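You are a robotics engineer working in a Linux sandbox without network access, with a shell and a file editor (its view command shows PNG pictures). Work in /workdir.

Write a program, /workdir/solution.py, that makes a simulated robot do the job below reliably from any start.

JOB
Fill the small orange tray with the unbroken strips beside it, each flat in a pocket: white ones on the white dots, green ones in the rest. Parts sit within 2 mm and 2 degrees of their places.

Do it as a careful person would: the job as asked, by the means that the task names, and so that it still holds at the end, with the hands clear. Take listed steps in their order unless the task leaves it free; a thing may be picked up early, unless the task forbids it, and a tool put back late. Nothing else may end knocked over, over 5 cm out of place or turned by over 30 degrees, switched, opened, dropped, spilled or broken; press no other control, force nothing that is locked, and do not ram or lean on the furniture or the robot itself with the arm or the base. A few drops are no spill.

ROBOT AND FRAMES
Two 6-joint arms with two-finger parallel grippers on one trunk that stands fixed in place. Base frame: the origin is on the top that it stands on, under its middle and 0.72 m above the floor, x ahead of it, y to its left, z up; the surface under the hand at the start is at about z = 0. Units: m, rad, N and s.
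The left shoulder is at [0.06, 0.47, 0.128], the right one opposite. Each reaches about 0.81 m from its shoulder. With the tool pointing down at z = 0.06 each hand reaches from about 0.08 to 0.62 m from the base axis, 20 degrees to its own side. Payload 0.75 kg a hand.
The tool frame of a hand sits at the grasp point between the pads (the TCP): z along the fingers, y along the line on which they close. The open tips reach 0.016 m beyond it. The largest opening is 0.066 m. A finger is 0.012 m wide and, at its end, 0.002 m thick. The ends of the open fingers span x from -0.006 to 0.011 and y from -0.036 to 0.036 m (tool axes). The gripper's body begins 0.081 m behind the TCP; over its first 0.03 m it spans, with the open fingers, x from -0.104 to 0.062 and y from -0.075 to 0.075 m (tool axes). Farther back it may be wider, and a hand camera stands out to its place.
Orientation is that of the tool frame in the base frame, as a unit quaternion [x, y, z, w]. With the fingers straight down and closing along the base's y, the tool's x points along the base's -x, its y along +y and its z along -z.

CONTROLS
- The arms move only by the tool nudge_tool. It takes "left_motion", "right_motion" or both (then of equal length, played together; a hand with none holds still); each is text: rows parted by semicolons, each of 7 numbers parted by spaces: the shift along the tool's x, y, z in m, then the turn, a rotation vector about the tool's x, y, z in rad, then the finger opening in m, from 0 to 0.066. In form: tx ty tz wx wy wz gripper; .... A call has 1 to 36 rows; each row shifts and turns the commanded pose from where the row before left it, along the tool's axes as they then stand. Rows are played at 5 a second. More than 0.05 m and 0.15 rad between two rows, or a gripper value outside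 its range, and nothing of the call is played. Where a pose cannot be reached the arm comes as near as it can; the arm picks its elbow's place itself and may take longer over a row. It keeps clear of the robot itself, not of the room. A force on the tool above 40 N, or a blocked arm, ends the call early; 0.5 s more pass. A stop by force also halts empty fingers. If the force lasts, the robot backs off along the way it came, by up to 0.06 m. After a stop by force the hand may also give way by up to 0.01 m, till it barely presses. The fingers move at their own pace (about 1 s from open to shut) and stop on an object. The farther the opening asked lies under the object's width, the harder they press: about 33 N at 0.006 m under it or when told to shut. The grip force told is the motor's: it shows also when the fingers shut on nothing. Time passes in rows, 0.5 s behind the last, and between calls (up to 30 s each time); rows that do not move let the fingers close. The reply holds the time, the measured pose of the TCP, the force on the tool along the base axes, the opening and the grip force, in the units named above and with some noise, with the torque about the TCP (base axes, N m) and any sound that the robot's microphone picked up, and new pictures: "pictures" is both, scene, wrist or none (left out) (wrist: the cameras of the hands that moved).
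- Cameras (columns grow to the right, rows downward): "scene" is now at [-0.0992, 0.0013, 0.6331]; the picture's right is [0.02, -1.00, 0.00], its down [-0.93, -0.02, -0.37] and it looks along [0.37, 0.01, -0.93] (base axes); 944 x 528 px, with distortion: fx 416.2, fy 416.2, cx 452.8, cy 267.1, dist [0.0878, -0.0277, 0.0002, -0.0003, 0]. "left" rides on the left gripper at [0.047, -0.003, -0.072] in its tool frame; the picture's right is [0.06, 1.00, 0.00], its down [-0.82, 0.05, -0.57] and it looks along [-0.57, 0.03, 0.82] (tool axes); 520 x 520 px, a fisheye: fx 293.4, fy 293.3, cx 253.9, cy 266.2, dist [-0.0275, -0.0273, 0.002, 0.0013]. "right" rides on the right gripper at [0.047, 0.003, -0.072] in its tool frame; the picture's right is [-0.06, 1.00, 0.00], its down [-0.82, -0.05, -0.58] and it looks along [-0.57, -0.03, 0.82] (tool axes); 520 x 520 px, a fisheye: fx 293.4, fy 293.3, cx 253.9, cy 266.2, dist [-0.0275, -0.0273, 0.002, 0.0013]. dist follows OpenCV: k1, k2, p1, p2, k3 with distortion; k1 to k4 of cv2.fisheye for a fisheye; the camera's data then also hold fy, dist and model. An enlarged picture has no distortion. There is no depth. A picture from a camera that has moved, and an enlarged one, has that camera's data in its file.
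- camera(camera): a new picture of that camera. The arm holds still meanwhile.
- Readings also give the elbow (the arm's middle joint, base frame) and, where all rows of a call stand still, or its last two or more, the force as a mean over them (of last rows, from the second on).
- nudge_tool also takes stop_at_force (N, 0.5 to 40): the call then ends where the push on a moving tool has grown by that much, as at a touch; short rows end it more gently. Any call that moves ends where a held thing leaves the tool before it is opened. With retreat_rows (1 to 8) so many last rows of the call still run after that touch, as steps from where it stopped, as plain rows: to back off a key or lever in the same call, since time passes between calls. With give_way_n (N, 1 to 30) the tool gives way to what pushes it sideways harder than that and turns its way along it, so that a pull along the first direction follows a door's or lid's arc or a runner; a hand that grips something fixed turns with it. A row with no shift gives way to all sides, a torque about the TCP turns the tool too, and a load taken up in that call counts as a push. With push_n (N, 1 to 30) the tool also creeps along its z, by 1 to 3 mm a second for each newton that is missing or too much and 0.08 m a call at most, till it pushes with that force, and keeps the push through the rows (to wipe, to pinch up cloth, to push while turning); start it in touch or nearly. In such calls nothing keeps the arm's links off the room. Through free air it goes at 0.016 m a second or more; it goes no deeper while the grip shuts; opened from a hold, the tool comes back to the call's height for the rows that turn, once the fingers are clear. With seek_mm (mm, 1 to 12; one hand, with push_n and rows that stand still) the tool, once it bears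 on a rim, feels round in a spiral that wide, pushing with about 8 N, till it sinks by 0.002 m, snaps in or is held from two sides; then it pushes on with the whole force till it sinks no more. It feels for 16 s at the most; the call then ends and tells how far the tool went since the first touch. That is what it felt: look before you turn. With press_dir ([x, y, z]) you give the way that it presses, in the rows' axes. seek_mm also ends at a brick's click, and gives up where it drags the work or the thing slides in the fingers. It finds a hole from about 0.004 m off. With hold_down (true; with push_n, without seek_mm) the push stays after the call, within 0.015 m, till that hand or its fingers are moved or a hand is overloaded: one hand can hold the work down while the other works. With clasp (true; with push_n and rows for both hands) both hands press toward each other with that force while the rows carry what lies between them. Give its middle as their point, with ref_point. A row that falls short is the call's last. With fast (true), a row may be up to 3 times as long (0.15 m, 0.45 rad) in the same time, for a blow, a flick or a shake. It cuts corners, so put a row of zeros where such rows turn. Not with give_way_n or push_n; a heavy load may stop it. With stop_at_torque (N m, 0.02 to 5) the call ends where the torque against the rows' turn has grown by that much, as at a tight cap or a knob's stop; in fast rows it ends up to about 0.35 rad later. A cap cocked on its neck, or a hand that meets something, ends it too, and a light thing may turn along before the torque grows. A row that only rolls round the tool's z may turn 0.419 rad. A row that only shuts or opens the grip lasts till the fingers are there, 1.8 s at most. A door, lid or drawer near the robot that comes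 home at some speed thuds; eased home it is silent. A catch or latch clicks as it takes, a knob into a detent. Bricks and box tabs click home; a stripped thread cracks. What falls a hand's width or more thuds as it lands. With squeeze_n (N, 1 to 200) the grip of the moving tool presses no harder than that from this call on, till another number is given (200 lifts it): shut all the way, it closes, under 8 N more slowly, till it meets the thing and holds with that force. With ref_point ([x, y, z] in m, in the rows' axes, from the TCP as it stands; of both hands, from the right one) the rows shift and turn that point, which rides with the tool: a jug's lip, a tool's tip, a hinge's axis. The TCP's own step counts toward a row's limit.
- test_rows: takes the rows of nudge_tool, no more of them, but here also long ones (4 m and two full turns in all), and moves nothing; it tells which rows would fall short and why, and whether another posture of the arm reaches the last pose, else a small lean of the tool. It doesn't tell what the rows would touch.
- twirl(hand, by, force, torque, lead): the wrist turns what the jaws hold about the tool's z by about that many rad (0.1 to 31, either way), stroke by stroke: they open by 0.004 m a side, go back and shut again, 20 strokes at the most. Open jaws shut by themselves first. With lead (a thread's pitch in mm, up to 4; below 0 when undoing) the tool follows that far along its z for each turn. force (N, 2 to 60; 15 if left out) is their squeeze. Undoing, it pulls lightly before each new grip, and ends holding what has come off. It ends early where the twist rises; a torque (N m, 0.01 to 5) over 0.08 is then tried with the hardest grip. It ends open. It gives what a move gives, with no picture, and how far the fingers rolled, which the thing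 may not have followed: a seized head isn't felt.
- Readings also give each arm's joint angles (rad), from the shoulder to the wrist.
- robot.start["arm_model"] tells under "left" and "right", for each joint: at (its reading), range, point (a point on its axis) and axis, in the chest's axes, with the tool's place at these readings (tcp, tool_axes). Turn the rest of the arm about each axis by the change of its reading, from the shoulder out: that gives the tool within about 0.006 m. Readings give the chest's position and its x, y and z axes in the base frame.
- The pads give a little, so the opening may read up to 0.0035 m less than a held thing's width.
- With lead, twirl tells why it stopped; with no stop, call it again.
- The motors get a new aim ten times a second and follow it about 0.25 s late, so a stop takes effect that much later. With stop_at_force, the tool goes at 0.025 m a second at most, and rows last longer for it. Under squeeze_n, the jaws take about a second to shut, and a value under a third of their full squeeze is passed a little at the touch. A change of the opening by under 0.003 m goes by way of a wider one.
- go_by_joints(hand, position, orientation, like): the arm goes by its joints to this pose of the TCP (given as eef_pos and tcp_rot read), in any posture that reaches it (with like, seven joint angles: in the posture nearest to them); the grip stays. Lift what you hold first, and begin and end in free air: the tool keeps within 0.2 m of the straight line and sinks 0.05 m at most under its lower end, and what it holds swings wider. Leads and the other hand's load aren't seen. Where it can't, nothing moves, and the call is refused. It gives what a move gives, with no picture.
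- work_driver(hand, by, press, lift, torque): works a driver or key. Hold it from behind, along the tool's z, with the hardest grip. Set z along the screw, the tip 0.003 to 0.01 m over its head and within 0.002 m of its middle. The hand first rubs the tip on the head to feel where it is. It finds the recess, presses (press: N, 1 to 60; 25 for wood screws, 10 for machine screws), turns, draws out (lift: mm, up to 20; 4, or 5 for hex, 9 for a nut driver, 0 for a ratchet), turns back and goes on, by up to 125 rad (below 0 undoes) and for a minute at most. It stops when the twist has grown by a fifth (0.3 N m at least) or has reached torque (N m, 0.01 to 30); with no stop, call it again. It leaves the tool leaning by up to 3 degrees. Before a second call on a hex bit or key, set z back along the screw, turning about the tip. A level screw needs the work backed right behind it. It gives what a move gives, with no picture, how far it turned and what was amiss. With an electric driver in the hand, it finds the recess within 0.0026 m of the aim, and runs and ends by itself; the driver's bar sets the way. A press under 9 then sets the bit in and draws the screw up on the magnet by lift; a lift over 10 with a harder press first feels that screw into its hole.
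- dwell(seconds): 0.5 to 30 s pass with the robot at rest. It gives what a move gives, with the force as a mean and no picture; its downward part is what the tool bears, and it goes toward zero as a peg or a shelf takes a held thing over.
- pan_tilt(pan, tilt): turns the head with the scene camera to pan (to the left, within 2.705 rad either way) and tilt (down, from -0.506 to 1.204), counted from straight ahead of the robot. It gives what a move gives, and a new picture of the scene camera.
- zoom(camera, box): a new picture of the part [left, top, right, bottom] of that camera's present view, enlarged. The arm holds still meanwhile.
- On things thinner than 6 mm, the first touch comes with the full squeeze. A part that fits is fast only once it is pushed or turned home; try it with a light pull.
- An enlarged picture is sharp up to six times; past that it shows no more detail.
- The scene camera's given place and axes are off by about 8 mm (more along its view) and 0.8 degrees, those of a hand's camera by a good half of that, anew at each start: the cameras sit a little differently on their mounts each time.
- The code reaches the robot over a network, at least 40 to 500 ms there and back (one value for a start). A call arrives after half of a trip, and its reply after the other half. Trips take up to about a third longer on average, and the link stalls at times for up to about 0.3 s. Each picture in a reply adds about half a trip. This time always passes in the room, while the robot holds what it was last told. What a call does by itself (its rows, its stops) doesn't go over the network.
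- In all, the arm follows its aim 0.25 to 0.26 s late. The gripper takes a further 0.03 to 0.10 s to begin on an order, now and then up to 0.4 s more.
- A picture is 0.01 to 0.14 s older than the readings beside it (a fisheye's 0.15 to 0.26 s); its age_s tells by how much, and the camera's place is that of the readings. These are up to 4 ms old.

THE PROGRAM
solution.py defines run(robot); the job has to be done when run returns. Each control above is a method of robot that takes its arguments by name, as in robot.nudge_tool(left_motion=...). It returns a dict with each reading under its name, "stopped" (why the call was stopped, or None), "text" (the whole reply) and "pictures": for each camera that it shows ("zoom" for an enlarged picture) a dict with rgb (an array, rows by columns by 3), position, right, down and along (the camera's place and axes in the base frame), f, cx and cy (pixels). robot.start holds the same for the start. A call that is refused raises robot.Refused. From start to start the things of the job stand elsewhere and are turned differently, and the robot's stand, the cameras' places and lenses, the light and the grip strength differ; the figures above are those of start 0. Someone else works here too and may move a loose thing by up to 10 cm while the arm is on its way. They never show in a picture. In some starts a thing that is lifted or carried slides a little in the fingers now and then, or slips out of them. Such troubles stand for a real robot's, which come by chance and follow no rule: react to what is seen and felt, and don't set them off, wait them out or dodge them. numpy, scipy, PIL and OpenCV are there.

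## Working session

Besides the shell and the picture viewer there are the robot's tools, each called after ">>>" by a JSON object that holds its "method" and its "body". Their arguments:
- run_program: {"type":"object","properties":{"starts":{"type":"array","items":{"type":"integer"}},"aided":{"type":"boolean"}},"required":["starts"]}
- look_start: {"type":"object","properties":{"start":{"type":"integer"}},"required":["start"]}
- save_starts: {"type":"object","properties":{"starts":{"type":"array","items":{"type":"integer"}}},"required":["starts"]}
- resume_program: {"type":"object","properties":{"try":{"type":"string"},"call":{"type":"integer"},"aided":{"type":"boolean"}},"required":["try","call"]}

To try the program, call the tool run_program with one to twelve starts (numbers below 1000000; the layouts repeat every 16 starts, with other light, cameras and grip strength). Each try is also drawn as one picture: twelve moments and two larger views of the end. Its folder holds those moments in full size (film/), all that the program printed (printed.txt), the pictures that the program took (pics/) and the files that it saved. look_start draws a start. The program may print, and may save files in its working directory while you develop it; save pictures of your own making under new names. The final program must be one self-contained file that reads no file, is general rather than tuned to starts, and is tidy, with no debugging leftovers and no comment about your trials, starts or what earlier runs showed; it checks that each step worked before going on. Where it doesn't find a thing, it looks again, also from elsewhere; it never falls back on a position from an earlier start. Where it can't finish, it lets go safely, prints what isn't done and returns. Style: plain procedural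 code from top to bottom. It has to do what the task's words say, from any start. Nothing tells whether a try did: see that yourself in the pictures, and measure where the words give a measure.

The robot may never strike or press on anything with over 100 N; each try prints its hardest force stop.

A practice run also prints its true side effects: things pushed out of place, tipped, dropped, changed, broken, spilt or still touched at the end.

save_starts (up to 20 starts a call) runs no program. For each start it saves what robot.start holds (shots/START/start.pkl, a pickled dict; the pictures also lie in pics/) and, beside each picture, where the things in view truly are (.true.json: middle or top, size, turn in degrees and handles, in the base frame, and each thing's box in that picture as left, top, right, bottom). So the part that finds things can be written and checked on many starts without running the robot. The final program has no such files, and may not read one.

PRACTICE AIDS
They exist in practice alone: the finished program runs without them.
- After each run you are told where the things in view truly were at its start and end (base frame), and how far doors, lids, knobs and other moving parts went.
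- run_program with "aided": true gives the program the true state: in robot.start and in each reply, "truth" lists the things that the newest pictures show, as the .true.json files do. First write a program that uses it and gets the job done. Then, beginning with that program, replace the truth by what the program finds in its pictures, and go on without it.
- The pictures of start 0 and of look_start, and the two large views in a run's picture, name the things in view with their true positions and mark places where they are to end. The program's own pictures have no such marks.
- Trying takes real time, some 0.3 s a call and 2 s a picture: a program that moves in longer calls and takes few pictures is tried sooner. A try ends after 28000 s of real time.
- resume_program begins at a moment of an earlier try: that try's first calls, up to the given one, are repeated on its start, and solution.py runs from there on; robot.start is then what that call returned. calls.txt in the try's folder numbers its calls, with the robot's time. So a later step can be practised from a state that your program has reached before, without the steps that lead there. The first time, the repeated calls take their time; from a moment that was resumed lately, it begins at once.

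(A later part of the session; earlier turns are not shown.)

```bash
cd /workdir; ls; ls dev; ls runs | tail -20; wc -l dev/p*.py
```

```text
dev
log.pkl
out.txt
pics
runs
shots
solution.py
start0
a.txt
a1.py
a2.py
a3.py
awk_run.py
b.txt
b1.py
b2.py
b3.py
b4.py
b5.py
b6.py
b7.py
b8.py
build.sh
e1.py
e2.py
e3.py
ed.py
fing.py
fing2.py
fing3.py
geo.pkl
ins.py
kin.py
lib.py
mkfits.py
multi.py
old
ov0.png
ov1.png
ov2.png
ov3.png
overview.py
p0_dev.py
p1_base.py
p2_see.py
p2_tray.py
p3_move.py
p4_job.py
probe.py
prof.py
seg.sh
show.py
t_coarse.py
t_edges.py
t_fit.py
t_lay.py
t_reach.py
t_refit.py
t_scene.py
t_sq.py
traygeo.py
unroll.py
v.png
v1.png
vis.py
x1.py
x2.py
x3.py
x4.py
016_start3
016_start5
016_start8
017_start12
018_start1
018_start10
018_start13
018_start14
018_start4
018_start9
019_start17
019_start18
019_start20
019_start22
019_start23
019_start25
019_start27
019_start29
019_start30
019_start31
   25 dev/p0_dev.py
   92 dev/p1_base.py
  164 dev/p2_see.py
  115 dev/p2_tray.py
  237 dev/p3_move.py
  462 dev/p4_job.py
   22 dev/probe.py
   14 dev/prof.py
 1131 total
```

```bash
cd /workdir/dev; cat p1_base.py p3_move.py
```

```text
from contextlib import suppress
from itertools import product

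import cv2
import numpy as np
from numpy.linalg import inv, norm
from scipy.ndimage import gaussian_filter1d
from scipy.spatial.transform import Rotation

# The parts, in metres. The tray's frame lies on the table under its middle.
LENGTH, WIDTH, HEIGHT = 0.07232, 0.0144, 0.008
CELL_LENGTH, CELL_WIDTH = 0.07482, 0.0169
RIB_WIDTH, RIM_WIDTH, RIM_HALF = 0.0014, 0.0031, 0.1026
FLOOR_Z, RIB_Z = 0.0057, 0.0085


# ---------------------------------------------------------------- poses and cameras

def pose(rotation, position):
    T = np.eye(4)
    T[:3, :3], T[:3, 3] = rotation, position
    return T


def moved(x=0.0, y=0.0, z=0.0, rx=0.0, ry=0.0, rz=0.0):
    return pose(Rotation.from_rotvec([rx, ry, rz]).as_matrix(), [x, y, z])


def six(T):
    """Position and rotation vector of a pose: the inverse of moved()."""
    return np.r_[T[:3, 3], Rotation.from_matrix(T[:3, :3]).as_rotvec()]


def apply(T, points):
    return points @ T[:3, :3].T + T[:3, 3]


def yaw_of(T):
    return np.arctan2(T[1, 0], T[0, 0])


def told_pose(pic):
    axes = np.array([pic["right"], pic["down"], pic["along"]]).T
    return pose(Rotation.from_matrix(axes).as_matrix(), pic["position"])


def project(pic, T, points):
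    """Pixels of points given in a frame whose pose in the camera is T."""
    x, y, z = np.moveaxis(apply(T, points), -1, 0)
    k = pic.get("dist", np.zeros(5))
    if pic.get("model") == "fisheye":
        r = np.hypot(x, y) + 1e-12
        angle = np.minimum(np.arctan2(r, z), 1.5)
        a2 = angle * angle
        scale = angle * (1 + a2 * (k[0] + a2 * (k[1] + a2 * (k[2] + a2 * k[3])))) / r
    else:
        r2 = (x * x + y * y) / (z * z)
        scale = (1 + r2 * (k[0] + r2 * (k[1] + r2 * k[4]))) / z
    return np.stack([pic["f"] * x * scale + pic["cx"], pic.get("fy", pic["f"]) * y * scale + pic["cy"]], -1)


def colours_at(pic, pixels):
    """Colours at a two-dimensional array of pixels; black outside the picture."""
    return cv2.remap(pic["rgb"].astype(np.float32), pixels.astype(np.float32), None, cv2.INTER_LINEAR)


def plan_view(pic, T, half_x, half_y, step):
    """The plane z = 0 of frame T as seen from above: columns along x, rows along y."""
    nx, ny = round(half_x / step), round(half_y / step)
    x, y = np.meshgrid(np.arange(-nx, nx + 1) * step, np.arange(-ny, ny + 1) * step)
    return colours_at(pic, project(pic, T, np.stack([x, y, 0 * x], -1)))


def edge_normals(pic, T, points, along):
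    """Pixels of edge points and the edges' unit normals in the picture."""
    pixels = project(pic, T, points)
    t = project(pic, T, points + 1e-4 * along) - pixels
    return pixels, np.stack([-t[:, 1], t[:, 0]], 1) / (norm(t, axis=1)[:, None] + 1e-12)


def fit_pose(pic, T, points, along, seen, prior, spread, scale):
    """Robustly moves T so that the edges run through the seen pixels. Gives the pose and the misses."""
    for _ in range(8):
        pixels, normals = edge_normals(pic, T, points, along)
        miss = ((seen - pixels) * normals).sum(1)
        J = np.stack([((project(pic, T @ moved(*d), points) - pixels) * normals).sum(1) / 1e-5
                      for d in 1e-5 * np.eye(6)], 1)
        weight = 1 / (scale ** 2 + miss ** 2)
        pull = 1 / np.square(spread)
        step = np.linalg.solve((J.T * weight) @ J + np.diag(pull), (J.T * weight) @ miss + pull * six(inv(T) @ prior))
        T = T @ moved(*step)
    return T, np.abs(miss)


# ---------------------------------------------------------------- moving an arm

DOWN = moved(ry=np.pi)                                      # a tool that points down, in a level frame
TIP = moved(0.0026, 0.0, 0.016)                             # the middle of the fingers' ends, in the tool frame
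CLEARANCE = 0.035                                           # under what is carried across the table
FRICTION = np.array([5.5, 12.0, 8.0, 2.5, 2.0, 4.0]) / 1000   # how far each joint trails its command, rad
LEARNING = np.array([0.5, 0.5, 0.5, 0.2, 0.15, 0.3])         # the share of a joint's miss that corrects its next command


def new_arm(start, hand):
    model, used = start["arm_model"][hand], [0, 1, 3, 4, 5, 6]
    chest = np.array(start["chest position"])
    arm = {"hand": hand, "side": 1 if hand == "left" else -1, "at": np.array(model["at"])[used],
           "points": np.array(model["point"])[used] + chest, "axes": np.array(model["axis"])[used],
           "home": pose(Rotation.from_matrix(np.array(model["tool_axes"]).T).as_matrix(), model["tcp"] + chest),
           "range": np.array(model["range"])[used], "offset": np.zeros(6), "bias": np.zeros(6), "friction": FRICTION,
           "opening": 0.066, "strip": None, "calibrated": False}
    arm["read"] = arm["command"] = arm["at"]
    return arm


def forward(arm, joints):
    """The tool's pose and Jacobian at these joint angles."""
    T, axes, points = np.eye(4), [], []
    turns = Rotation.from_rotvec(arm["axes"] * (joints - arm["at"])[:, None]).as_matrix()
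    for axis, point, turn in zip(arm["axes"], arm["points"], turns):
        axes.append(T[:3, :3] @ axis)
        points.append(apply(T, point))
        T = T @ pose(turn, point - turn @ point)
    T = T @ arm["home"]
    return T, np.vstack([np.cross(axes, T[:3, 3] - points).T, np.transpose(axes)])


def inverse(arm, T, joints=None):
    """Joint angles that put the tool at T, near the given ones or else with the elbow up."""
    if joints is None:
        way = T[:2, 3] - arm["points"][0, :2]
        bearing = np.arctan2(way[1], way[0])
        roll = (yaw_of(T @ DOWN) - bearing + np.pi) % (2 * np.pi) - np.pi
        joints = np.array([-arm["side"] * bearing, 0.1, 2.0, 0.0, 1.04, arm["side"] * roll])
    for _ in range(30):
        now, J = forward(arm, joints)
        miss = np.r_[T[:3, 3] - now[:3, 3], six(T @ inv(now))[3:]]
        step = np.linalg.solve(J.T @ J + 1e-7 * np.eye(6), J.T @ miss)
        joints = joints + step / max(1.0, np.abs(step).max() / 0.3)
        if np.abs(step).max() < 1e-6:
            break
    return joints


def holding_command(arm, joints):
    """The command that holds the arm at these joint readings against its weight."""
    upper, fore = np.sin(joints[1] + 0.197), np.sin(joints[1] + joints[2])
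    return joints + arm["bias"] - [0.0, 0.019 * upper + 0.0105 * fore, 0.0105 * fore, 0.0, 0.0, 0.0]


def tool_pose(arm):
    """Where the tool is, by its readings and the measured offsets of its joints."""
    return forward(arm, arm["read"] + arm["offset"])[0]


def read_pose(arm, reply):
    return pose(Rotation.from_quat(reply[arm["hand"] + "_tcp_rot"]).as_matrix(), reply[arm["hand"] + "_eef_pos"])


def note_reply(arm, reply):
    arm["read"] = inverse(arm, read_pose(arm, reply), np.delete(reply[arm["hand"] + "_joint angles"], 2))
    arm["gap"] = reply[arm["hand"] + "_finger_gap"]


def rows_through(arm, commands):
    """The rows that lead from the present command through these joint commands."""
    poses = [forward(arm, joints)[0] for joints in [arm["command"]] + list(commands)]
    rows = [np.r_[six(inv(a) @ b), arm["opening"]] for a, b in zip(poses, poses[1:])]
    return {arm["hand"] + "_motion": "; ".join(" ".join(f"{value:.7f}" for value in row) for row in rows)}


def play(robot, arm, commands, **options):
    """Plays joint commands, one a row. Gives False if the robot ended the move early or fell short."""
    for first in range(0, len(commands), 36):
        part = commands[first:first + 36]
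        reply = robot.nudge_tool(**rows_through(arm, part), **options)
        note_reply(arm, reply)
        arm["command"] = part[-1]
        if reply["stopped"] or "out of reach" in reply["text"]:
            arm["command"] = holding_command(arm, arm["read"])
            arm["adrift"] = True
            return False
    return True


def jump(robot, arm, T):
    """Goes through free air to a pose, which also fixes the command that later rows start from."""
    joints = inverse(arm, T)
    reply = robot.go_by_joints(hand=arm["hand"], position=T[:3, 3].tolist(), like=np.insert(joints, 2, 0).tolist(),
                               orientation=Rotation.from_matrix(T[:3, :3]).as_quat().tolist())
    note_reply(arm, reply)
    arm["command"], arm["adrift"] = joints, False


def straight_way(arm, begin, end, pace):
    """Joint angles, one set a row, that take the tool along a straight line between two postures."""
    a, b = forward(arm, begin)[0], forward(arm, end)[0]
    turn = arm["side"] * ((end[5] - end[0]) - (begin[5] - begin[0]))
    rest = six(inv(moved(rz=turn) @ a) @ b)[3:]
    count = int(np.ceil(max(norm(b[:3, 3] - a[:3, 3]) / pace, (abs(turn) + norm(rest)) / 0.12, 1)))
    way = [begin]
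    for share in np.arange(1, count + 1) / count:
        T = moved(rz=share * turn) @ a @ moved(0, 0, 0, *(share * rest))
        T[:3, 3] = a[:3, 3] + share * (b[:3, 3] - a[:3, 3])
        way.append(inverse(arm, T, way[-1]))
    return way[1:]


def travel(robot, arm, *legs, touching=False):
    """Goes along straight legs of (pose, step a row), each joint led by what its friction holds it back.

    In free air, what the joints miss at the end corrects the next move."""
    way = [arm["read"] + arm["offset"]]
    for T, pace in legs:
        way += straight_way(arm, way[-1], inverse(arm, T), pace)
    commands, lead = [], np.zeros(6)
    for before, joints in zip(way, way[1:]):
        lead = np.clip(lead + (joints - before) / 0.002, -1, 1)
        commands.append(holding_command(arm, joints - arm["offset"]) + lead * arm["friction"])
    if not play(robot, arm, commands + [commands[-1], commands[-1] - lead * arm["friction"] / 2]):
        raise RuntimeError("a move ended early")
    keep("travel", hand=arm["hand"], way=np.array(way) - arm["offset"], commands=commands, read=arm["read"], lead=lead, touching=touching, bias=arm["bias"], friction=arm["friction"])
    if not touching:
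        miss = np.clip(way[-1] - arm["offset"] - arm["read"], -0.01, 0.01) * LEARNING * (np.abs(lead) > 0.9)
        arm["bias"] = np.clip(arm["bias"] + miss, -0.03, 0.03)
        arm["friction"] = np.clip(arm["friction"] + 0.4 * lead * miss, 0.5 * FRICTION, 1.6 * FRICTION)


def settle(robot, arm, goal, tolerance):
    """Goes to a pose and corrects until the fingertips read within the tolerances along the tool's axes."""
    learnt, heights = {"bias": arm["bias"], "friction": arm["friction"]}, []
    for slack in (1, 1, 1, 1.2, 1.4, 1.6, 1.8, 2):
        travel(robot, arm, (goal, 0.004))
        miss = (inv(goal @ TIP) @ tool_pose(arm) @ TIP)[:3, 3]
        log("   settle", miss * 1e3)
        if np.all(np.abs(miss) < slack * np.array(tolerance)):
            return
        heights.append(-miss[2])
        if len(heights) > 2 and min(heights[-3:]) > 0.0015 and np.ptp(heights[-3:]) < 0.0005:
            break
    arm.update(learnt)
    raise RuntimeError("something holds the hand back")


def rest(robot, arm, opening):
    """Takes the push off the joints, then moves the fingers."""
    play(robot, arm, [holding_command(arm, arm["read"])])
    arm["opening"] = opening
    play(robot, arm, [arm["command"]])


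def carrying_height(arm):
    """The height of the upright tool at which the fingers and their strip pass over the table's things."""
    ends = np.array([[LENGTH / 2, 0, -HEIGHT], [-LENGTH / 2, 0, -HEIGHT]])
    return CLEARANCE + (apply(inv(arm["strip"]["grip"]), ends)[:, 2].max() if arm["strip"] else TIP[2, 3] + 0.005)


def rise(robot, arm):
    """Goes straight up to the carrying height. After a move that ended early, it also fixes the command anew."""
    height = carrying_height(arm) - tool_pose(arm)[2, 3]
    if height > 0.012:
        travel(robot, arm, (moved(z=height) @ tool_pose(arm), 0.01), touching=arm["adrift"])
    if arm["adrift"]:
        jump(robot, arm, moved(z=0.01) @ forward(arm, arm["read"])[0])


def station(arm, T):
    """The place, clear of the robot's body, where a hand turns to or from the heading of pose T."""
    return moved(0.22, arm["side"] * 0.19, carrying_height(arm), rz=yaw_of(T @ DOWN)) @ DOWN


def go_over(robot, arm, T, height):
    """Takes the hand to that height over a pose, by way of its station unless it is there already."""
    rise(robot, arm)
    now, goal = tool_pose(arm), moved(z=height) @ T
    legs = []
    if norm(six(inv(now) @ goal) / [0.06, 0.06, 0.06, 0.5, 0.5, 0.3]) > 1:
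        above = moved(z=max(carrying_height(arm) - goal[2, 3], 0)) @ goal
        legs = [(station(arm, now), 0.035), (station(arm, goal), 0.035), (above, 0.03)]
    arm["parked"] = False
    travel(robot, arm, *legs, (goal, 0.01))


def park(robot, arm):
    """Takes the hand out of the other hand's way and out of the head camera's view of the work."""
    place = moved(0.30, arm["side"] * 0.46, 0.2) @ DOWN
    if "parked" not in arm:
        jump(robot, arm, place)
    elif not arm["parked"]:
        go_over(robot, arm, place, 0.0)
    arm["parked"] = True


def in_range(arm, T):
    """Whether a pose leaves each joint well inside its range."""
    joints = inverse(arm, T)
    spare = np.minimum(joints - arm["offset"] - arm["range"][:, 0], arm["range"][:, 1] - joints + arm["offset"])
    return np.all(spare > 0.17) and norm(forward(arm, joints)[0] - T) < 1e-3


def way_out(arm, T):
    """The level direction from the nearer of the head's pole and the arm's base to a pose."""
    way = min(T[:2, 3], T[:2, 3] - arm["points"][0, :2], key=norm)
    return way / norm(way)


def can_reach(robot, arm, T, margin=0.012):
    """Whether the hand can come down to a pose, with a margin toward the robot's body."""
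    if not in_range(arm, T):
        return False
    way = [inverse(arm, moved(*inward * way_out(arm, T), height) @ T) for height in (0.03, 0.0) for inward in (0.0, -margin)]
    turn = np.linspace(inverse(arm, station(arm, tool_pose(arm))), inverse(arm, station(arm, T)), 4)
    rows = rows_through(arm, [*turn, *way, *(way - arm["offset"])])
    return "every row is in reach" in robot.test_rows(**rows)["text"]


def look(robot, arm):
    """A picture from the hand's camera, with the camera's pose and the pixels that the fingers leave clear."""
    reply = robot.nudge_tool(**rows_through(arm, [arm["command"]]), pictures="wrist")
    note_reply(arm, reply)
    pic = reply["pictures"][arm["hand"]]
    if "eye" not in arm:
        tool, share = fit_fingers(pic, inv(told_pose(pic)) @ read_pose(arm, reply), arm["gap"])
        log("fingers", share, six(inv(tool)) * 1e3)
        if share < 0.7:
            raise RuntimeError("the fingers don't show clearly")
        arm["eye"] = inv(tool)
    pic["pose"], pic["clear"] = tool_pose(arm) @ arm["eye"], clear_view(pic, inv(arm["eye"]), arm["gap"])
    return pic
```

```bash
cd /workdir/dev; cat p4_job.py | head -330
```

```text
# ---------------------------------------------------------------- taking stock with the head camera

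SQUARE = np.array([[1.0, 1, 0], [1, -1, 0], [-1, -1, 0], [-1, 1, 0]])
BESIDE = np.array([0.32, 0.47])                             # how far from the tray strips are sought, along x and y


def level(T, z):
    return moved(T[0, 3], T[1, 3], z, rz=yaw_of(T))


def zoom_on(robot, wide, points):
    pixels = np.clip(project(wide, inv(told_pose(wide)), points), 0, wide["rgb"].shape[1::-1])
    box = [int(value) for value in np.r_[pixels.min(0), pixels.max(0)]]
    return robot.zoom(camera="scene", box=box)["pictures"]["zoom"]


def locate_tray(robot, job):
    """Finds the tray. Gives the wide and the enlarged picture, and the correction of the camera's pose that levels it."""
    for pan, tilt in ((0.0, 1.2), (0.4, 1.1), (-0.4, 1.1), (0.0, 0.9)):
        wide = robot.pan_tilt(pan=pan, tilt=tilt)["pictures"]["scene"]
        rough = find_orange_square(wide)
        if rough is None:
            continue
        pic = zoom_on(robot, wide, apply(rough, 0.13 * SQUARE))
        guesses = [inv(told_pose(pic)) @ rough @ moved(rz=turn) for turn in np.arange(4) * np.pi / 2]
        T, count = max((fit_tray(pic, guess, 0.02, job["laid"]) for guess in guesses), key=lambda fit: fit[1])
        log("tray", count)
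        keep("tray", pic=pic, T=T, laid=job["laid"])
        if count > 300:
            camera = level(told_pose(pic) @ T, 0.0) @ inv(T)
            camera[:2, 3] = pic["position"][:2]
            job["tray"], pic["pose"] = camera @ T, camera
            return wide, pic, camera @ inv(told_pose(pic))
    raise RuntimeError("the tray doesn't show")


def read_dots(pic, tray):
    """The colour that each pocket asks for."""
    colours = []
    for pocket in POCKETS:
        view = plan_view(pic, inv(pic["pose"]) @ tray @ pocket @ moved(z=FLOOR_Z - RIB_Z), 0.002, 0.002, 0.001)
        colours.append("white" if view[..., 2].mean() > 0.8 * view[..., 0].mean() else "green")
    return colours


def check_laid(job, pic):
    """Strikes off the laid strips that have left their pockets."""
    tray = inv(pic["pose"]) @ job["tray"]
    for index, strip in list(job["laid"].items()):
        place = tray @ POCKETS[index] @ SEATED
        T = fit_strip(pic, place, strip["colour"], [0.005, 0.005, 1e-5, 1e-4, 1e-4, 0.05], first_span=3)
        log("  check", index, None if T is None else six(inv(place) @ T)[[0, 1, 5]] * 1e3)
        bare = is_orange(plan_view(pic, place, 0.033, 0.004, 0.001)).mean() > 0.1
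        if bare or (T is not None and norm((inv(place) @ T)[:2, 3]) > 0.0017):
            del job["laid"][index]


def add_loose_strips(job, pic, area, half_x, half_y):
    """Lists the loose strips that a picture shows in an area, unless they are known already."""
    eye = pic["pose"][:3, 3]
    for strip in find_strips(pic, inv(pic["pose"]) @ area, half_x, half_y):
        T = strip["pose"] = area @ strip["pose"]
        strip["on_tray"] = np.abs((inv(job["tray"]) @ T)[:2, 3]).max() < RIM_HALF
        if strip["on_tray"]:
            T[:3, 3] += (eye - T[:3, 3]) * (RIB_Z + HEIGHT - T[2, 3]) / (eye[2] - T[2, 3])
        known = [s["pose"] for s in job["loose"]] + [job["tray"] @ s["pose"] for s in job["laid"].values()]
        seen_before = any(abs(D[0, 3]) < 0.03 and abs(D[1, 3]) < 0.009 and abs(D[1, 0]) < 0.15 for D in (inv(K) @ T for K in known))
        if not seen_before and np.all(np.abs(T[:2, 3] - job["area"][:2, 3]) < BESIDE):
            job["loose"].append(strip)


def survey(robot, job):
    """Finds the tray, the loose strips and how high things stand round them."""
    wide, pic, fix = locate_tray(robot, job)
    if "colours" not in job:
        job["colours"], job["area"] = read_dots(pic, job["tray"]), moved(*job["tray"][:2, 3], HEIGHT)
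    check_laid(job, pic)
    pic = zoom_on(robot, wide, apply(job["area"], SQUARE * [*BESIDE, 0]))
    pic["pose"] = fix @ told_pose(pic)
    job["loose"] = []
    add_loose_strips(job, pic, job["area"], *BESIDE)
    view = plan_view(pic, inv(pic["pose"]) @ job["area"], *BESIDE, 0.001)
    maps, dark = marble_maps(view)
    job["heights"] = np.where(maps["white"][0] | maps["green"][0] | dark, FLOOR_Z + HEIGHT, RIB_Z * is_orange(view))
    log("survey", six(job["tray"])[[0, 1, 5]] * 1e3, len(job["laid"]), "laid", "".join(c[0] for c in job["colours"]), [(s["colour"][0], *np.round(s["pose"][:2, 3] * 1e3).tolist(), round(float(s["score"]), 2)) for s in job["loose"]])
    keep("survey", pic=pic, area=job["area"], tray=job["tray"], loose=job["loose"], laid=job["laid"])


def search_with_hands(robot, job):
    """Looks for more strips from above, with each hand's camera in several directions."""
    for arm in job["arms"]:
        take_turn(robot, job, arm)
        for heading in (-2.2, -0.8, 0.6):
            go_over(robot, arm, station(arm, moved(rz=arm["side"] * heading) @ DOWN), 0.09)
            pic = look(robot, arm)
            add_loose_strips(job, pic, level(pic["pose"], HEIGHT), 0.2, 0.2)


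def is_clear(job, T, half_x, half_y):
    """Whether hardly anything stands up into a rectangle in the plane z = 0 of frame T."""
    points = apply(T, np.array([[x, y, 0] for x in np.arange(-half_x, half_x, 0.002) for y in np.arange(-half_y, half_y, 0.002)]))
    column, row = np.clip((points[:, :2] - job["area"][:2, 3] + BESIDE) * 1000, 0, 2000 * BESIDE).astype(int).T
    on_tray = np.abs(apply(inv(job["tray"]), points)[:, :2]).max(1) < RIM_HALF + 0.005
    return np.count_nonzero(np.maximum(job["heights"][row, column], RIB_Z * on_tray) > points[:, 2]) < 4


# ---------------------------------------------------------------- picking up and putting down

GRIP_ALONG, GRIP_DEPTH = 0.029, 0.0033                      # the fingertips' place from a strip's middle and top
RAKE_ALONG = -0.024                                         # where they come down to push a strip sideways
OPEN, SHUT = 0.026, 0.006


def grip_at(along=GRIP_ALONG, pitch=0.0, roll=0.0):
    """The tool's pose in the frame of a strip's top face. The strip's long end lies under the hand's camera."""
    return moved(along, 0.0, -GRIP_DEPTH, roll, pitch) @ DOWN @ inv(TIP)


def take_turn(robot, job, arm):
    """Parks the other hand. The first time, it measures this arm's joint offsets against the tray."""
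    for other in job["arms"]:
        if other is not arm:
            park(robot, other)
    if not arm["calibrated"]:
        heading = moved(rz=-arm["side"] * np.pi / 4) @ DOWN
        arm["opening"] = 0.066
        go_over(robot, arm, station(arm, moved(rz=0.4 * np.sin(job["troubles"])) @ heading), 0.075)
        look(robot, arm)
        for z in (0.11, 0.06):
            travel(robot, arm, (moved(*job["tray"][:2, 3] + [0.02, arm["side"] * 0.02], z) @ heading, 0.03))
            pic = look(robot, arm)
            seen = sight_tray(job, pic, job["tray"], 0.04)
            arm["offset"] = inverse(arm, job["tray"] @ inv(seen) @ tool_pose(arm)) - arm["read"]
            log("offset", arm["offset"] * 1e3)
        arm["calibrated"] = True


def sight_tray(job, pic, guess, reach):
    """The tray's pose as a hand's camera sees it. Its pattern repeats, so the fit near the guess always competes."""
    fits = [fit_tray(pic, inv(pic["pose"]) @ guess, each, job["laid"]) for each in {0.008, reach}]
    T, count = max(fits, key=lambda fit: fit[1])
    log("   tray", count, [f[1] for f in fits], six(inv(guess) @ pic["pose"] @ T) * 1e3)
    keep("wtray", pic=pic, guess=inv(pic["pose"]) @ guess, T=T, reach=reach, laid=job["laid"])
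    if count < (100 if reach > 0.008 else 55):
        raise RuntimeError("the tray isn't where it was")
    return pic["pose"] @ T


def sight_strip(pic, guess, colour, slope=0.001, height=0.005):
    """A strip's pose as a hand's camera sees it, given how unsure its slope is and, should an end not show, its height."""
    guess = inv(pic["pose"]) @ guess
    log("   free pitch", (lambda T: None if T is None else six(inv(guess) @ T)[[2, 4]] * 1e3)(fit_strip(pic, guess, colour, [0.005, 0.005, 0.005, 0.001, 0.1, 0.05])))
    for ends, stretch in (((1, -1), 1), ((1,), 1), ((-1,), 1), ((1,), 3)):
        spread = [0.005, 0.005, 0.005 if len(ends) == 2 else height, 0.001, slope, 0.05]
        T = fit_strip(pic, guess, colour, spread, ends, first_stretch=stretch)
        log("   strip", len(ends), pic["debug"][3] * 100, None if T is None else six(inv(guess) @ T) * 1e3)
        keep("wstrip", pic=pic, guess=guess, T=T, colour=colour, ends=ends, spread=spread)
        if T is not None:
            return pic["pose"] @ T
    raise RuntimeError("the strip isn't where it was")


def holds_strip(arm):
    return arm["opening"] == SHUT and arm["gap"] > SHUT + 0.0007


def find_again(robot, arm, strip):
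    """The pose of a strip that the head camera saw, as the hand's camera sees it from above."""
    pic, S = look(robot, arm), strip["pose"]
    near = [s["pose"] for s in find_strips(pic, inv(pic["pose"]) @ S, 0.13, 0.13) if s["colour"] == strip["colour"]]
    log("  near", [six(D)[[0, 1, 5]] * 1e3 for D in near if norm(D[:2, 3]) < 0.04])
    keep("coarse", pic=pic, S=S, colour=strip["colour"])
    near = [D for D in near if norm(D[:2, 3]) < (0.009 if strip["on_tray"] else 0.028) and abs(D[1, 0]) < 0.25]
    if not near:
        raise RuntimeError("the strip isn't where it was")
    D = min(near, key=lambda D: norm(D[:2, 3]))
    return sight_strip(pic, S @ D @ moved(rz=np.pi * (D[0, 0] < 0)), strip["colour"], 0.02 if strip["on_tray"] else 0.001)


def outward(arm, T):
    """A level frame at a pose, whose x points away from the robot's body."""
    return moved(*T[:3, 3], rz=np.arctan2(*way_out(arm, T)[::-1]))


def rake_out(robot, arm, strip, rake):
    """Pushes a strip that lies too near the robot's body outward, with the fingertips leaning in behind it."""
    arm["opening"] = 0.012
    go_over(robot, arm, outward(arm, strip["pose"]) @ moved(0.05) @ rake, 0.028)
    out = outward(arm, find_again(robot, arm, strip))
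    travel(robot, arm, (moved(z=0.015) @ out @ rake, 0.008))
    settle(robot, arm, out @ rake, [0.002, 0.003, 0.0012])
    travel(robot, arm, (out @ moved(0.045) @ rake, 0.004), touching=True)


def pick(robot, arm, strip, grip):
    """Finds a strip again from above, grips it and lifts it."""
    arm["opening"] = OPEN
    go_over(robot, arm, strip["pose"] @ grip, 0.028)
    S, colour = find_again(robot, arm, strip), strip["colour"]
    travel(robot, arm, (moved(z=0.009) @ S @ grip, 0.008))
    for _ in range(4):
        settle(robot, arm, S @ grip, [0.0012, 0.002, 0.0008])
        S = sight_strip(look(robot, arm), S, colour)
        miss = (inv(S @ grip @ TIP) @ tool_pose(arm) @ TIP)[:3, 3]
        log("  grip miss", miss * 1e3)
        if np.all(np.abs(miss) < [0.002, 0.003, 0.0012]):
            break
    else:
        raise RuntimeError("the fingers don't get round the strip")
    rest(robot, arm, SHUT)
    log("  gap", arm["gap"])
    if not holds_strip(arm):
        raise RuntimeError("the fingers shut on nothing")
    x, _, z, _, pitch, _ = six(inv(S) @ tool_pose(arm) @ TIP @ DOWN)
    arm["strip"] = {"colour": colour, "source": S, "grip": moved(x, 0.0, z, ry=pitch) @ DOWN @ inv(TIP)}
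    travel(robot, arm, (moved(z=0.012) @ tool_pose(arm), 0.004), (moved(z=CLEARANCE) @ tool_pose(arm), 0.01))
    if not holds_strip(arm):
        raise RuntimeError("the strip slipped out")


def let_go(robot, arm):
    rest(robot, arm, OPEN)
    arm["strip"] = None
    travel(robot, arm, (moved(z=0.02) @ tool_pose(arm) @ moved(x=-0.003), 0.005))


def free_spot(robot, job, arm, taker):
    """A clear place on the table where an arm can put its strip, and the taker can pick it up by its end."""
    middle = station(taker, DOWN)[:2, 3]
    places = sorted(np.mgrid[0.08:0.42:0.015, -0.33:0.34:0.015].reshape(2, -1).T, key=lambda xy: norm(xy - middle))
    for x, y in places:
        for yaw in np.arange(8) * np.pi / 4:
            spot = moved(x, y, HEIGHT, rz=yaw)
            if (distance(taker, spot) > 0.22 and is_clear(job, spot @ moved(z=-HEIGHT / 2), 0.05, 0.026)
                    and in_range(taker, spot @ grip_at()) and can_reach(robot, arm, spot @ arm["strip"]["grip"])):
                return spot
    raise RuntimeError("there is no clear place for the strip")


def put_down(robot, arm, spot):
    """Puts the held strip down in a place."""
    goal = spot @ arm["strip"]["grip"]
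    log("put down", six(spot) * 1e3)
    go_over(robot, arm, goal, 0.015)
    travel(robot, arm, (goal, 0.003), touching=True)
    let_go(robot, arm)


# ---------------------------------------------------------------- laying a strip

def seat(tray, index):
    return tray @ POCKETS[index] @ SEATED


def low_corner(index):
    """The bottom corner that goes in first: at the held end, on the side of the strips laid before."""
    return moved(LENGTH / 2, -FREE_SIDE[index] * WIDTH / 2, -HEIGHT)


def tipped(index, inward, up, pitch=0.13, roll=0.15, swing=-0.02):
    """A strip's pose from its seat: the low corner moved toward its two walls and up, and the strip tipped about it."""
    side, corner = FREE_SIDE[index], low_corner(index)
    return corner @ moved(inward, -side * inward, up, rz=side * swing) @ moved(ry=pitch) @ moved(rx=side * roll) @ inv(corner)


def sight_pocket(robot, job, arm, index, reach=0.008):
    """Measures the held strip and the tray in one picture.

    Gives how far the low corner is toward its two walls and above the floor, and the far end toward the side wall."""
    pic, strip = look(robot, arm), arm["strip"]
    if not holds_strip(arm):
        raise RuntimeError("the strip slipped out")
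    S = sight_strip(pic, tool_pose(arm) @ inv(strip["grip"]), strip["colour"], height=2e-5)
    strip["grip"] = inv(S) @ tool_pose(arm)
    outline = project(pic, inv(pic["pose"]) @ S, strip_outline(12, 3)[0] * [1.03, 1.15, 1])
    cv2.fillConvexPoly(pic["clear"], cv2.convexHull(np.round(outline).astype(np.int32)), 0)
    arm["tray"] = sight_tray(job, pic, arm["tray"], reach)
    x, y, z, _, _, yaw = six(inv(seat(arm["tray"], index) @ low_corner(index)) @ S @ low_corner(index))
    log("  corner", np.array([x, -FREE_SIDE[index] * y, z, FREE_SIDE[index] * (yaw * LENGTH - y)]) * 1e3, "tilt", six(inv(seat(arm["tray"], index)) @ S)[3:] * 1e3 * [FREE_SIDE[index], 1, FREE_SIDE[index]], "grip", six(strip["grip"] @ TIP @ DOWN) * 1e3)
    return x, -FREE_SIDE[index] * y, z, FREE_SIDE[index] * (yaw * LENGTH - y)


def insert(robot, job, arm, index, press):
    """Slides the strip's low corner into the pocket's corner, then lowers the rest along the side wall.

    The hand aims past the walls throughout, so a strip that has missed them shows by standing out."""
    def goal(*shape):
        return seat(arm["tray"], index) @ tipped(index, *shape) @ arm["strip"]["grip"]

    settle(robot, arm, goal(-0.003, 0.0055), [0.0012, 0.0012, 0.0015])
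    legs = [(goal(inward, -press), 0.0015) for inward in (-0.003, -0.003, 0.0025)]
    for push in (0.0035, 0.0045, 0.0):
        travel(robot, arm, *legs, touching=True)
        x, y, z, _ = sight_pocket(robot, job, arm, index)
        if z > 0.002 or max(x, y) > 0.0013 or min(x, y) > -0.0005:
            break
        legs = [(goal(push, -0.0005), 0.0015)]
    if z < 0.002 and -0.0005 < min(x, y) and max(x, y) < 0.0013:
        shapes = [(0.09, 0.15, -0.02), (0.05, 0.15, -0.02), (0.02, 0.15, -0.02), (-0.01, 0.15, -0.02), (-0.03, 0.15, -0.01),
                  (-0.03, 0.15, 0.0), (-0.03, 0.15, 0.012), (-0.03, 0.1, 0.008), (-0.02, 0.05, 0.005), (-0.01, 0.0, 0.005)]
        travel(robot, arm, *[(goal(0.002, -press, *shape), 0.003) for shape in shapes], touching=True)
        x, y, z, far = sight_pocket(robot, job, arm, index)
        if z < 0.002 and 0.3 * z - 0.0009 < min(x, y, far) and max(x, y, far) < 0.0012:
            return True
    log("  AGAIN")
    travel(robot, arm, (goal(0.0, 0.01), 0.003))
    return False


def lay(robot, job, arm, index):
    """Lays the held strip in a pocket and checks that it lies flat."""
    strip, arm["tray"] = arm["strip"], job["tray"]
    go_over(robot, arm, seat(job["tray"], index) @ tipped(index, -0.003, 0.0) @ strip["grip"], 0.02)
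    if norm(sight_pocket(robot, job, arm, index, 0.11)[:2]) > 0.02:
        raise RuntimeError("the tray has moved")
    if abs((strip["grip"] @ TIP)[0, 3] - GRIP_ALONG) > 0.0035:
        raise RuntimeError("the strip slid in the fingers")
    press = np.interp(distance(arm, tool_pose(arm)), [0.38, 0.52], [0.0015, 0.003])       # a stretched arm is softer
    if not any(insert(robot, job, arm, index, press + more) for more in (0.0, 0.001, 0.0015, 0.002, 0.002)):
        raise RuntimeError("the strip doesn't go into its pocket")
    let_go(robot, arm)
    pic = look(robot, arm)
    tray = sight_tray(job, pic, arm["tray"], 0.008)
    job["tray"] = level(tray, 0.0)
    off = inv(seat(tray, index)) @ sight_strip(pic, seat(tray, index), strip["colour"])
    log("  laid", index, strip["colour"], six(off)[[0, 1, 2, 5]] * 1e3 * [1, -FREE_SIDE[index], 1, FREE_SIDE[index]])
    if np.any(np.abs(six(off)) > [0.0013, 0.0011, 0.0013, 0.05, 0.025, 0.025]):
        raise RuntimeError("the strip doesn't lie flat in its pocket")
```

```bash
cd /workdir/dev; cat p4_job.py | tail -n +331; cat p0_dev.py; cat build.sh seg.sh
```

```text
    job["laid"][index] = {"colour": strip["colour"], "pose": POCKETS[index] @ SEATED @ level(off, 0.0)}


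# ---------------------------------------------------------------- the job

MOST_ATTEMPTS, MOST_TROUBLES = 8, 25                        # for one pocket, and in all


def distance(arm, T):
    return norm(T[:2, 3] - arm["points"][0, :2])


def nearer_arm(job, T):
    return min(job["arms"], key=lambda arm: distance(arm, T))


def able_arms(job, T):
    """The arms that reach a pose with ease, or else the nearer one."""
    return [arm for arm in job["arms"] if distance(arm, T) < 0.535] or [nearer_arm(job, T)]


def choose_arm(job, index):
    """Of the arms that reach a pocket, the one with the most strips of its colour to spare."""
    colour = job["colours"][index]
    waiting = {i: able_arms(job, seat(job["tray"], i) @ grip_at())
               for i, other in enumerate(job["colours"]) if other == colour and i not in job["laid"]}

    def spare(arm):
        own = sum(s["colour"] == colour and nearer_arm(job, s["pose"]) is arm for s in job["loose"])
        return own - sum(len(arms) == 1 and arms[0] is arm for arms in waiting.values())

    return max(waiting[index], key=lambda arm: (min(spare(arm), 1), not arm["parked"]))


def ways_to_take(job, arm, layer, strip):
    """What an arm can do with a strip, each way with its cost: lay it, shift it to a better place, or rake it out."""
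    T, ways = strip["pose"], []
    starts = [(S, along, "shift", cost) for S in (T, T @ moved(rz=np.pi)) for along, cost in ((GRIP_ALONG, 0), (-0.024, 1))]
    if abs(way_out(arm, T) @ T[:2, 1]) > 0.6 and not strip["on_tray"]:
        starts.append((outward(arm, T), RAKE_ALONG, "rake", 2))
    for S, along, action, cost in starts:
        upright = S @ grip_at(along)
        tight = sum(not is_clear(job, S @ moved(along, y, -GRIP_DEPTH), 0.006, 0.003) for y in (-0.014, 0.016))
        tried = sum(np.allclose(upright, P, atol=0.12) and norm((upright - P)[:3, 3]) < 0.01 for P in job["tried"])
        cost += (4 * tight + 3 * tried - 12 * strip["on_tray"] + 2 * (arm is not layer)
                 + norm(T[:2, 3] - station(arm, T)[:2, 3]) + 0.02 * abs(inverse(arm, upright)[5]))
        out_x, out_y = way_out(arm, upright) @ S[:2, :2]
        leans = [(0.4, 0.012), (0.4, 0.0)] if action == "rake" else product((0.0, 0.15, 0.3, 0.5), (0.012, 0.005))
        for lean, margin in leans:
            grip = grip_at(along, np.clip(lean * out_x, -0.4, 0.4), np.clip(-lean * out_y, -0.08, 0.08))
            direct = arm is layer and not strip["on_tray"] and (along, lean) == (GRIP_ALONG, 0.0)
            ways.append({"cost": cost + 4 * lean - 400 * margin, "action": "lay" if direct else action, "arm": arm,
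                         "strip": strip, "frame": S, "grip": grip, "margin": margin, "upright": upright})
    return ways


def fill(robot, job, index):
    """Brings a strip to a pocket, or else nearer to it. Strips astray on the tray are taken first, awkward ones last."""
    colour = job["colours"][index]
    if not any(strip["colour"] == colour for strip in job["loose"]):
        search_with_hands(robot, job)
    layer = choose_arm(job, index)
    ways = [way for strip in job["loose"] if strip["colour"] == colour or strip["on_tray"]
            for arm in able_arms(job, strip["pose"]) for way in ways_to_take(job, arm, layer, strip)]
    for way in sorted(ways, key=lambda way: way["cost"]):
        arm, strip = way["arm"], way["strip"]
        if can_reach(robot, arm, way["frame"] @ way["grip"], way["margin"]):
            break
    else:
        raise RuntimeError(f"no {colour} strip is within reach")
    log("pick", arm["hand"], strip["colour"], six(way["frame"])[[0, 1, 2, 5]] * 1e3, "cost", round(way["cost"] + 4.8, 2), way["action"], six(way["grip"] @ TIP @ DOWN) * 1e3, way["margin"])
    job["tried"].append(way["upright"])
    job["loose"] = [other for other in job["loose"] if other is not strip]
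    take_turn(robot, job, arm)
    if way["action"] == "rake":
        rake_out(robot, arm, strip, way["grip"])
    else:
        pick(robot, arm, dict(strip, pose=way["frame"]), way["grip"])
        if way["action"] == "lay":
            lay(robot, job, arm, index)
        else:
            put_down(robot, arm, free_spot(robot, job, arm, layer))
    rise(robot, arm)


def clear_hands(robot, job):
    """Puts down what a hand still holds and parks both."""
    for arm in job["arms"]:
        if holds_strip(arm):
            go_over(robot, arm, moved(0.08, arm["side"] * 0.15) @ station(arm, tool_pose(arm)), 0.0)
            survey(robot, job)
            put_down(robot, arm, free_spot(robot, job, arm, arm))
        park(robot, arm)


def give_up(robot, job):
    """Puts back what a hand still holds and takes both hands away, as far as they will go."""
    for arm in job["arms"]:
        with suppress(RuntimeError, robot.Refused):
            if holds_strip(arm):
                put_down(robot, arm, arm["strip"]["source"])
        with suppress(RuntimeError, robot.Refused):
            park(robot, arm)


def run(robot):
    robot = Spy(robot)
    job = {"arms": [new_arm(robot.start, hand) for hand in ("left", "right")], "laid": {}, "tried": [], "troubles": 0}
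    attempts = [0] * len(POCKETS)
    up_to_date = False
    while job["troubles"] < MOST_TROUBLES:
        try:
            if not up_to_date:
                clear_hands(robot, job)
                survey(robot, job)
            waiting = [i for i, count in enumerate(attempts) if i not in job["laid"] and count < MOST_ATTEMPTS]
            if not waiting:
                break
            index = waiting[0]
            attempts[index] += 1
            log("=== pocket", index, attempts[index])
            fill(robot, job, index)
            up_to_date = index in job["laid"] and len(waiting) > 1
        except (RuntimeError, robot.Refused) as trouble:
            log("TROUBLE", trouble)
            print("Looking again:", trouble)
            job["troubles"] += 1
            up_to_date = False
    else:
        give_up(robot, job)
    empty = len(POCKETS) - len(job["laid"])
    print(f"Not done: {empty} pockets are still empty." if empty else "All pockets are filled.")


import pickle as _pk, time as _tm
MOST_TROUBLES = 7
_OUT = open('out.txt', 'w', buffering=1)
_LOG = open('log.pkl', 'wb')
np.set_printoptions(precision=1, suppress=True, linewidth=200)
_N = [0, 0.0]
def log(*a): print(f'[{_N[0]} {_N[1]:.0f}s]', *a, file=_OUT)
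def keep(tag, **kw):
    if 'pic' in kw:
        p = kw['pic'] = {k: v for k, v in kw['pic'].items() if k != 'rgb'}
        if 'clear' in p: p['clear'] = cv2.imencode('.png', p['clear'])[1]
    _pk.dump((tag, _N[0], kw), _LOG); _LOG.flush()
class Spy:
    def __init__(s, r): s.r = r; s.start = r.start; s.Refused = r.Refused; s.k = 0
    def __getattr__(s, name):
        def call(**kw):
            reply = getattr(s.r, name)(**kw)
            _N[0] += 1; _N[1] = reply.get('time_s', _N[1]); s.last = reply
            for cam, p in reply.get('pictures', {}).items(): p['serial'] = s.k; s.k += 1
            odd = [l[:150] for l in reply['text'].split('\n') if not l.startswith(('left_', 'right_', 'time_s', 'chest', 'head', 'taken', 'every row', 'stops so far', 'stops so')) and 'joints allow' not in l and 'of its own' not in l]
            if (odd or reply['stopped']) and name != 'test_rows': log('  REPLY', name, reply['stopped'], odd)
            return reply
        return call
#!/bin/bash
# dev build by default; "final" strips the logging
cd /workdir/dev
if [ "$1" = final ]; then
  cat p1_base.py p2_see.py p2_tray.py p3_move.py p4_job.py | grep -v -E '^\s*(log|keep)\(|pic\["debug|Spy\(' > ../solution.py
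else
  cat p1_base.py p2_see.py p2_tray.py p3_move.py p4_job.py p0_dev.py > ../solution.py
fi
cd /tmp && python -c "import sys; sys.path.insert(0,'/workdir'); sys.dont_write_bytecode=True; import solution" && python -m pyflakes /workdir/solution.py 2>/dev/null; wc -l /workdir/solution.py
#!/bin/bash
# seg.sh run from to
echo "--- $1"; awk -F'[][ ]' -v a=$2 -v b=$3 '($2>=a && $2<=b)' /workdir/runs/$1/out.txt | grep -v -E "check|square" | tr -s ' ' | cut -c1-${4:-150}
```

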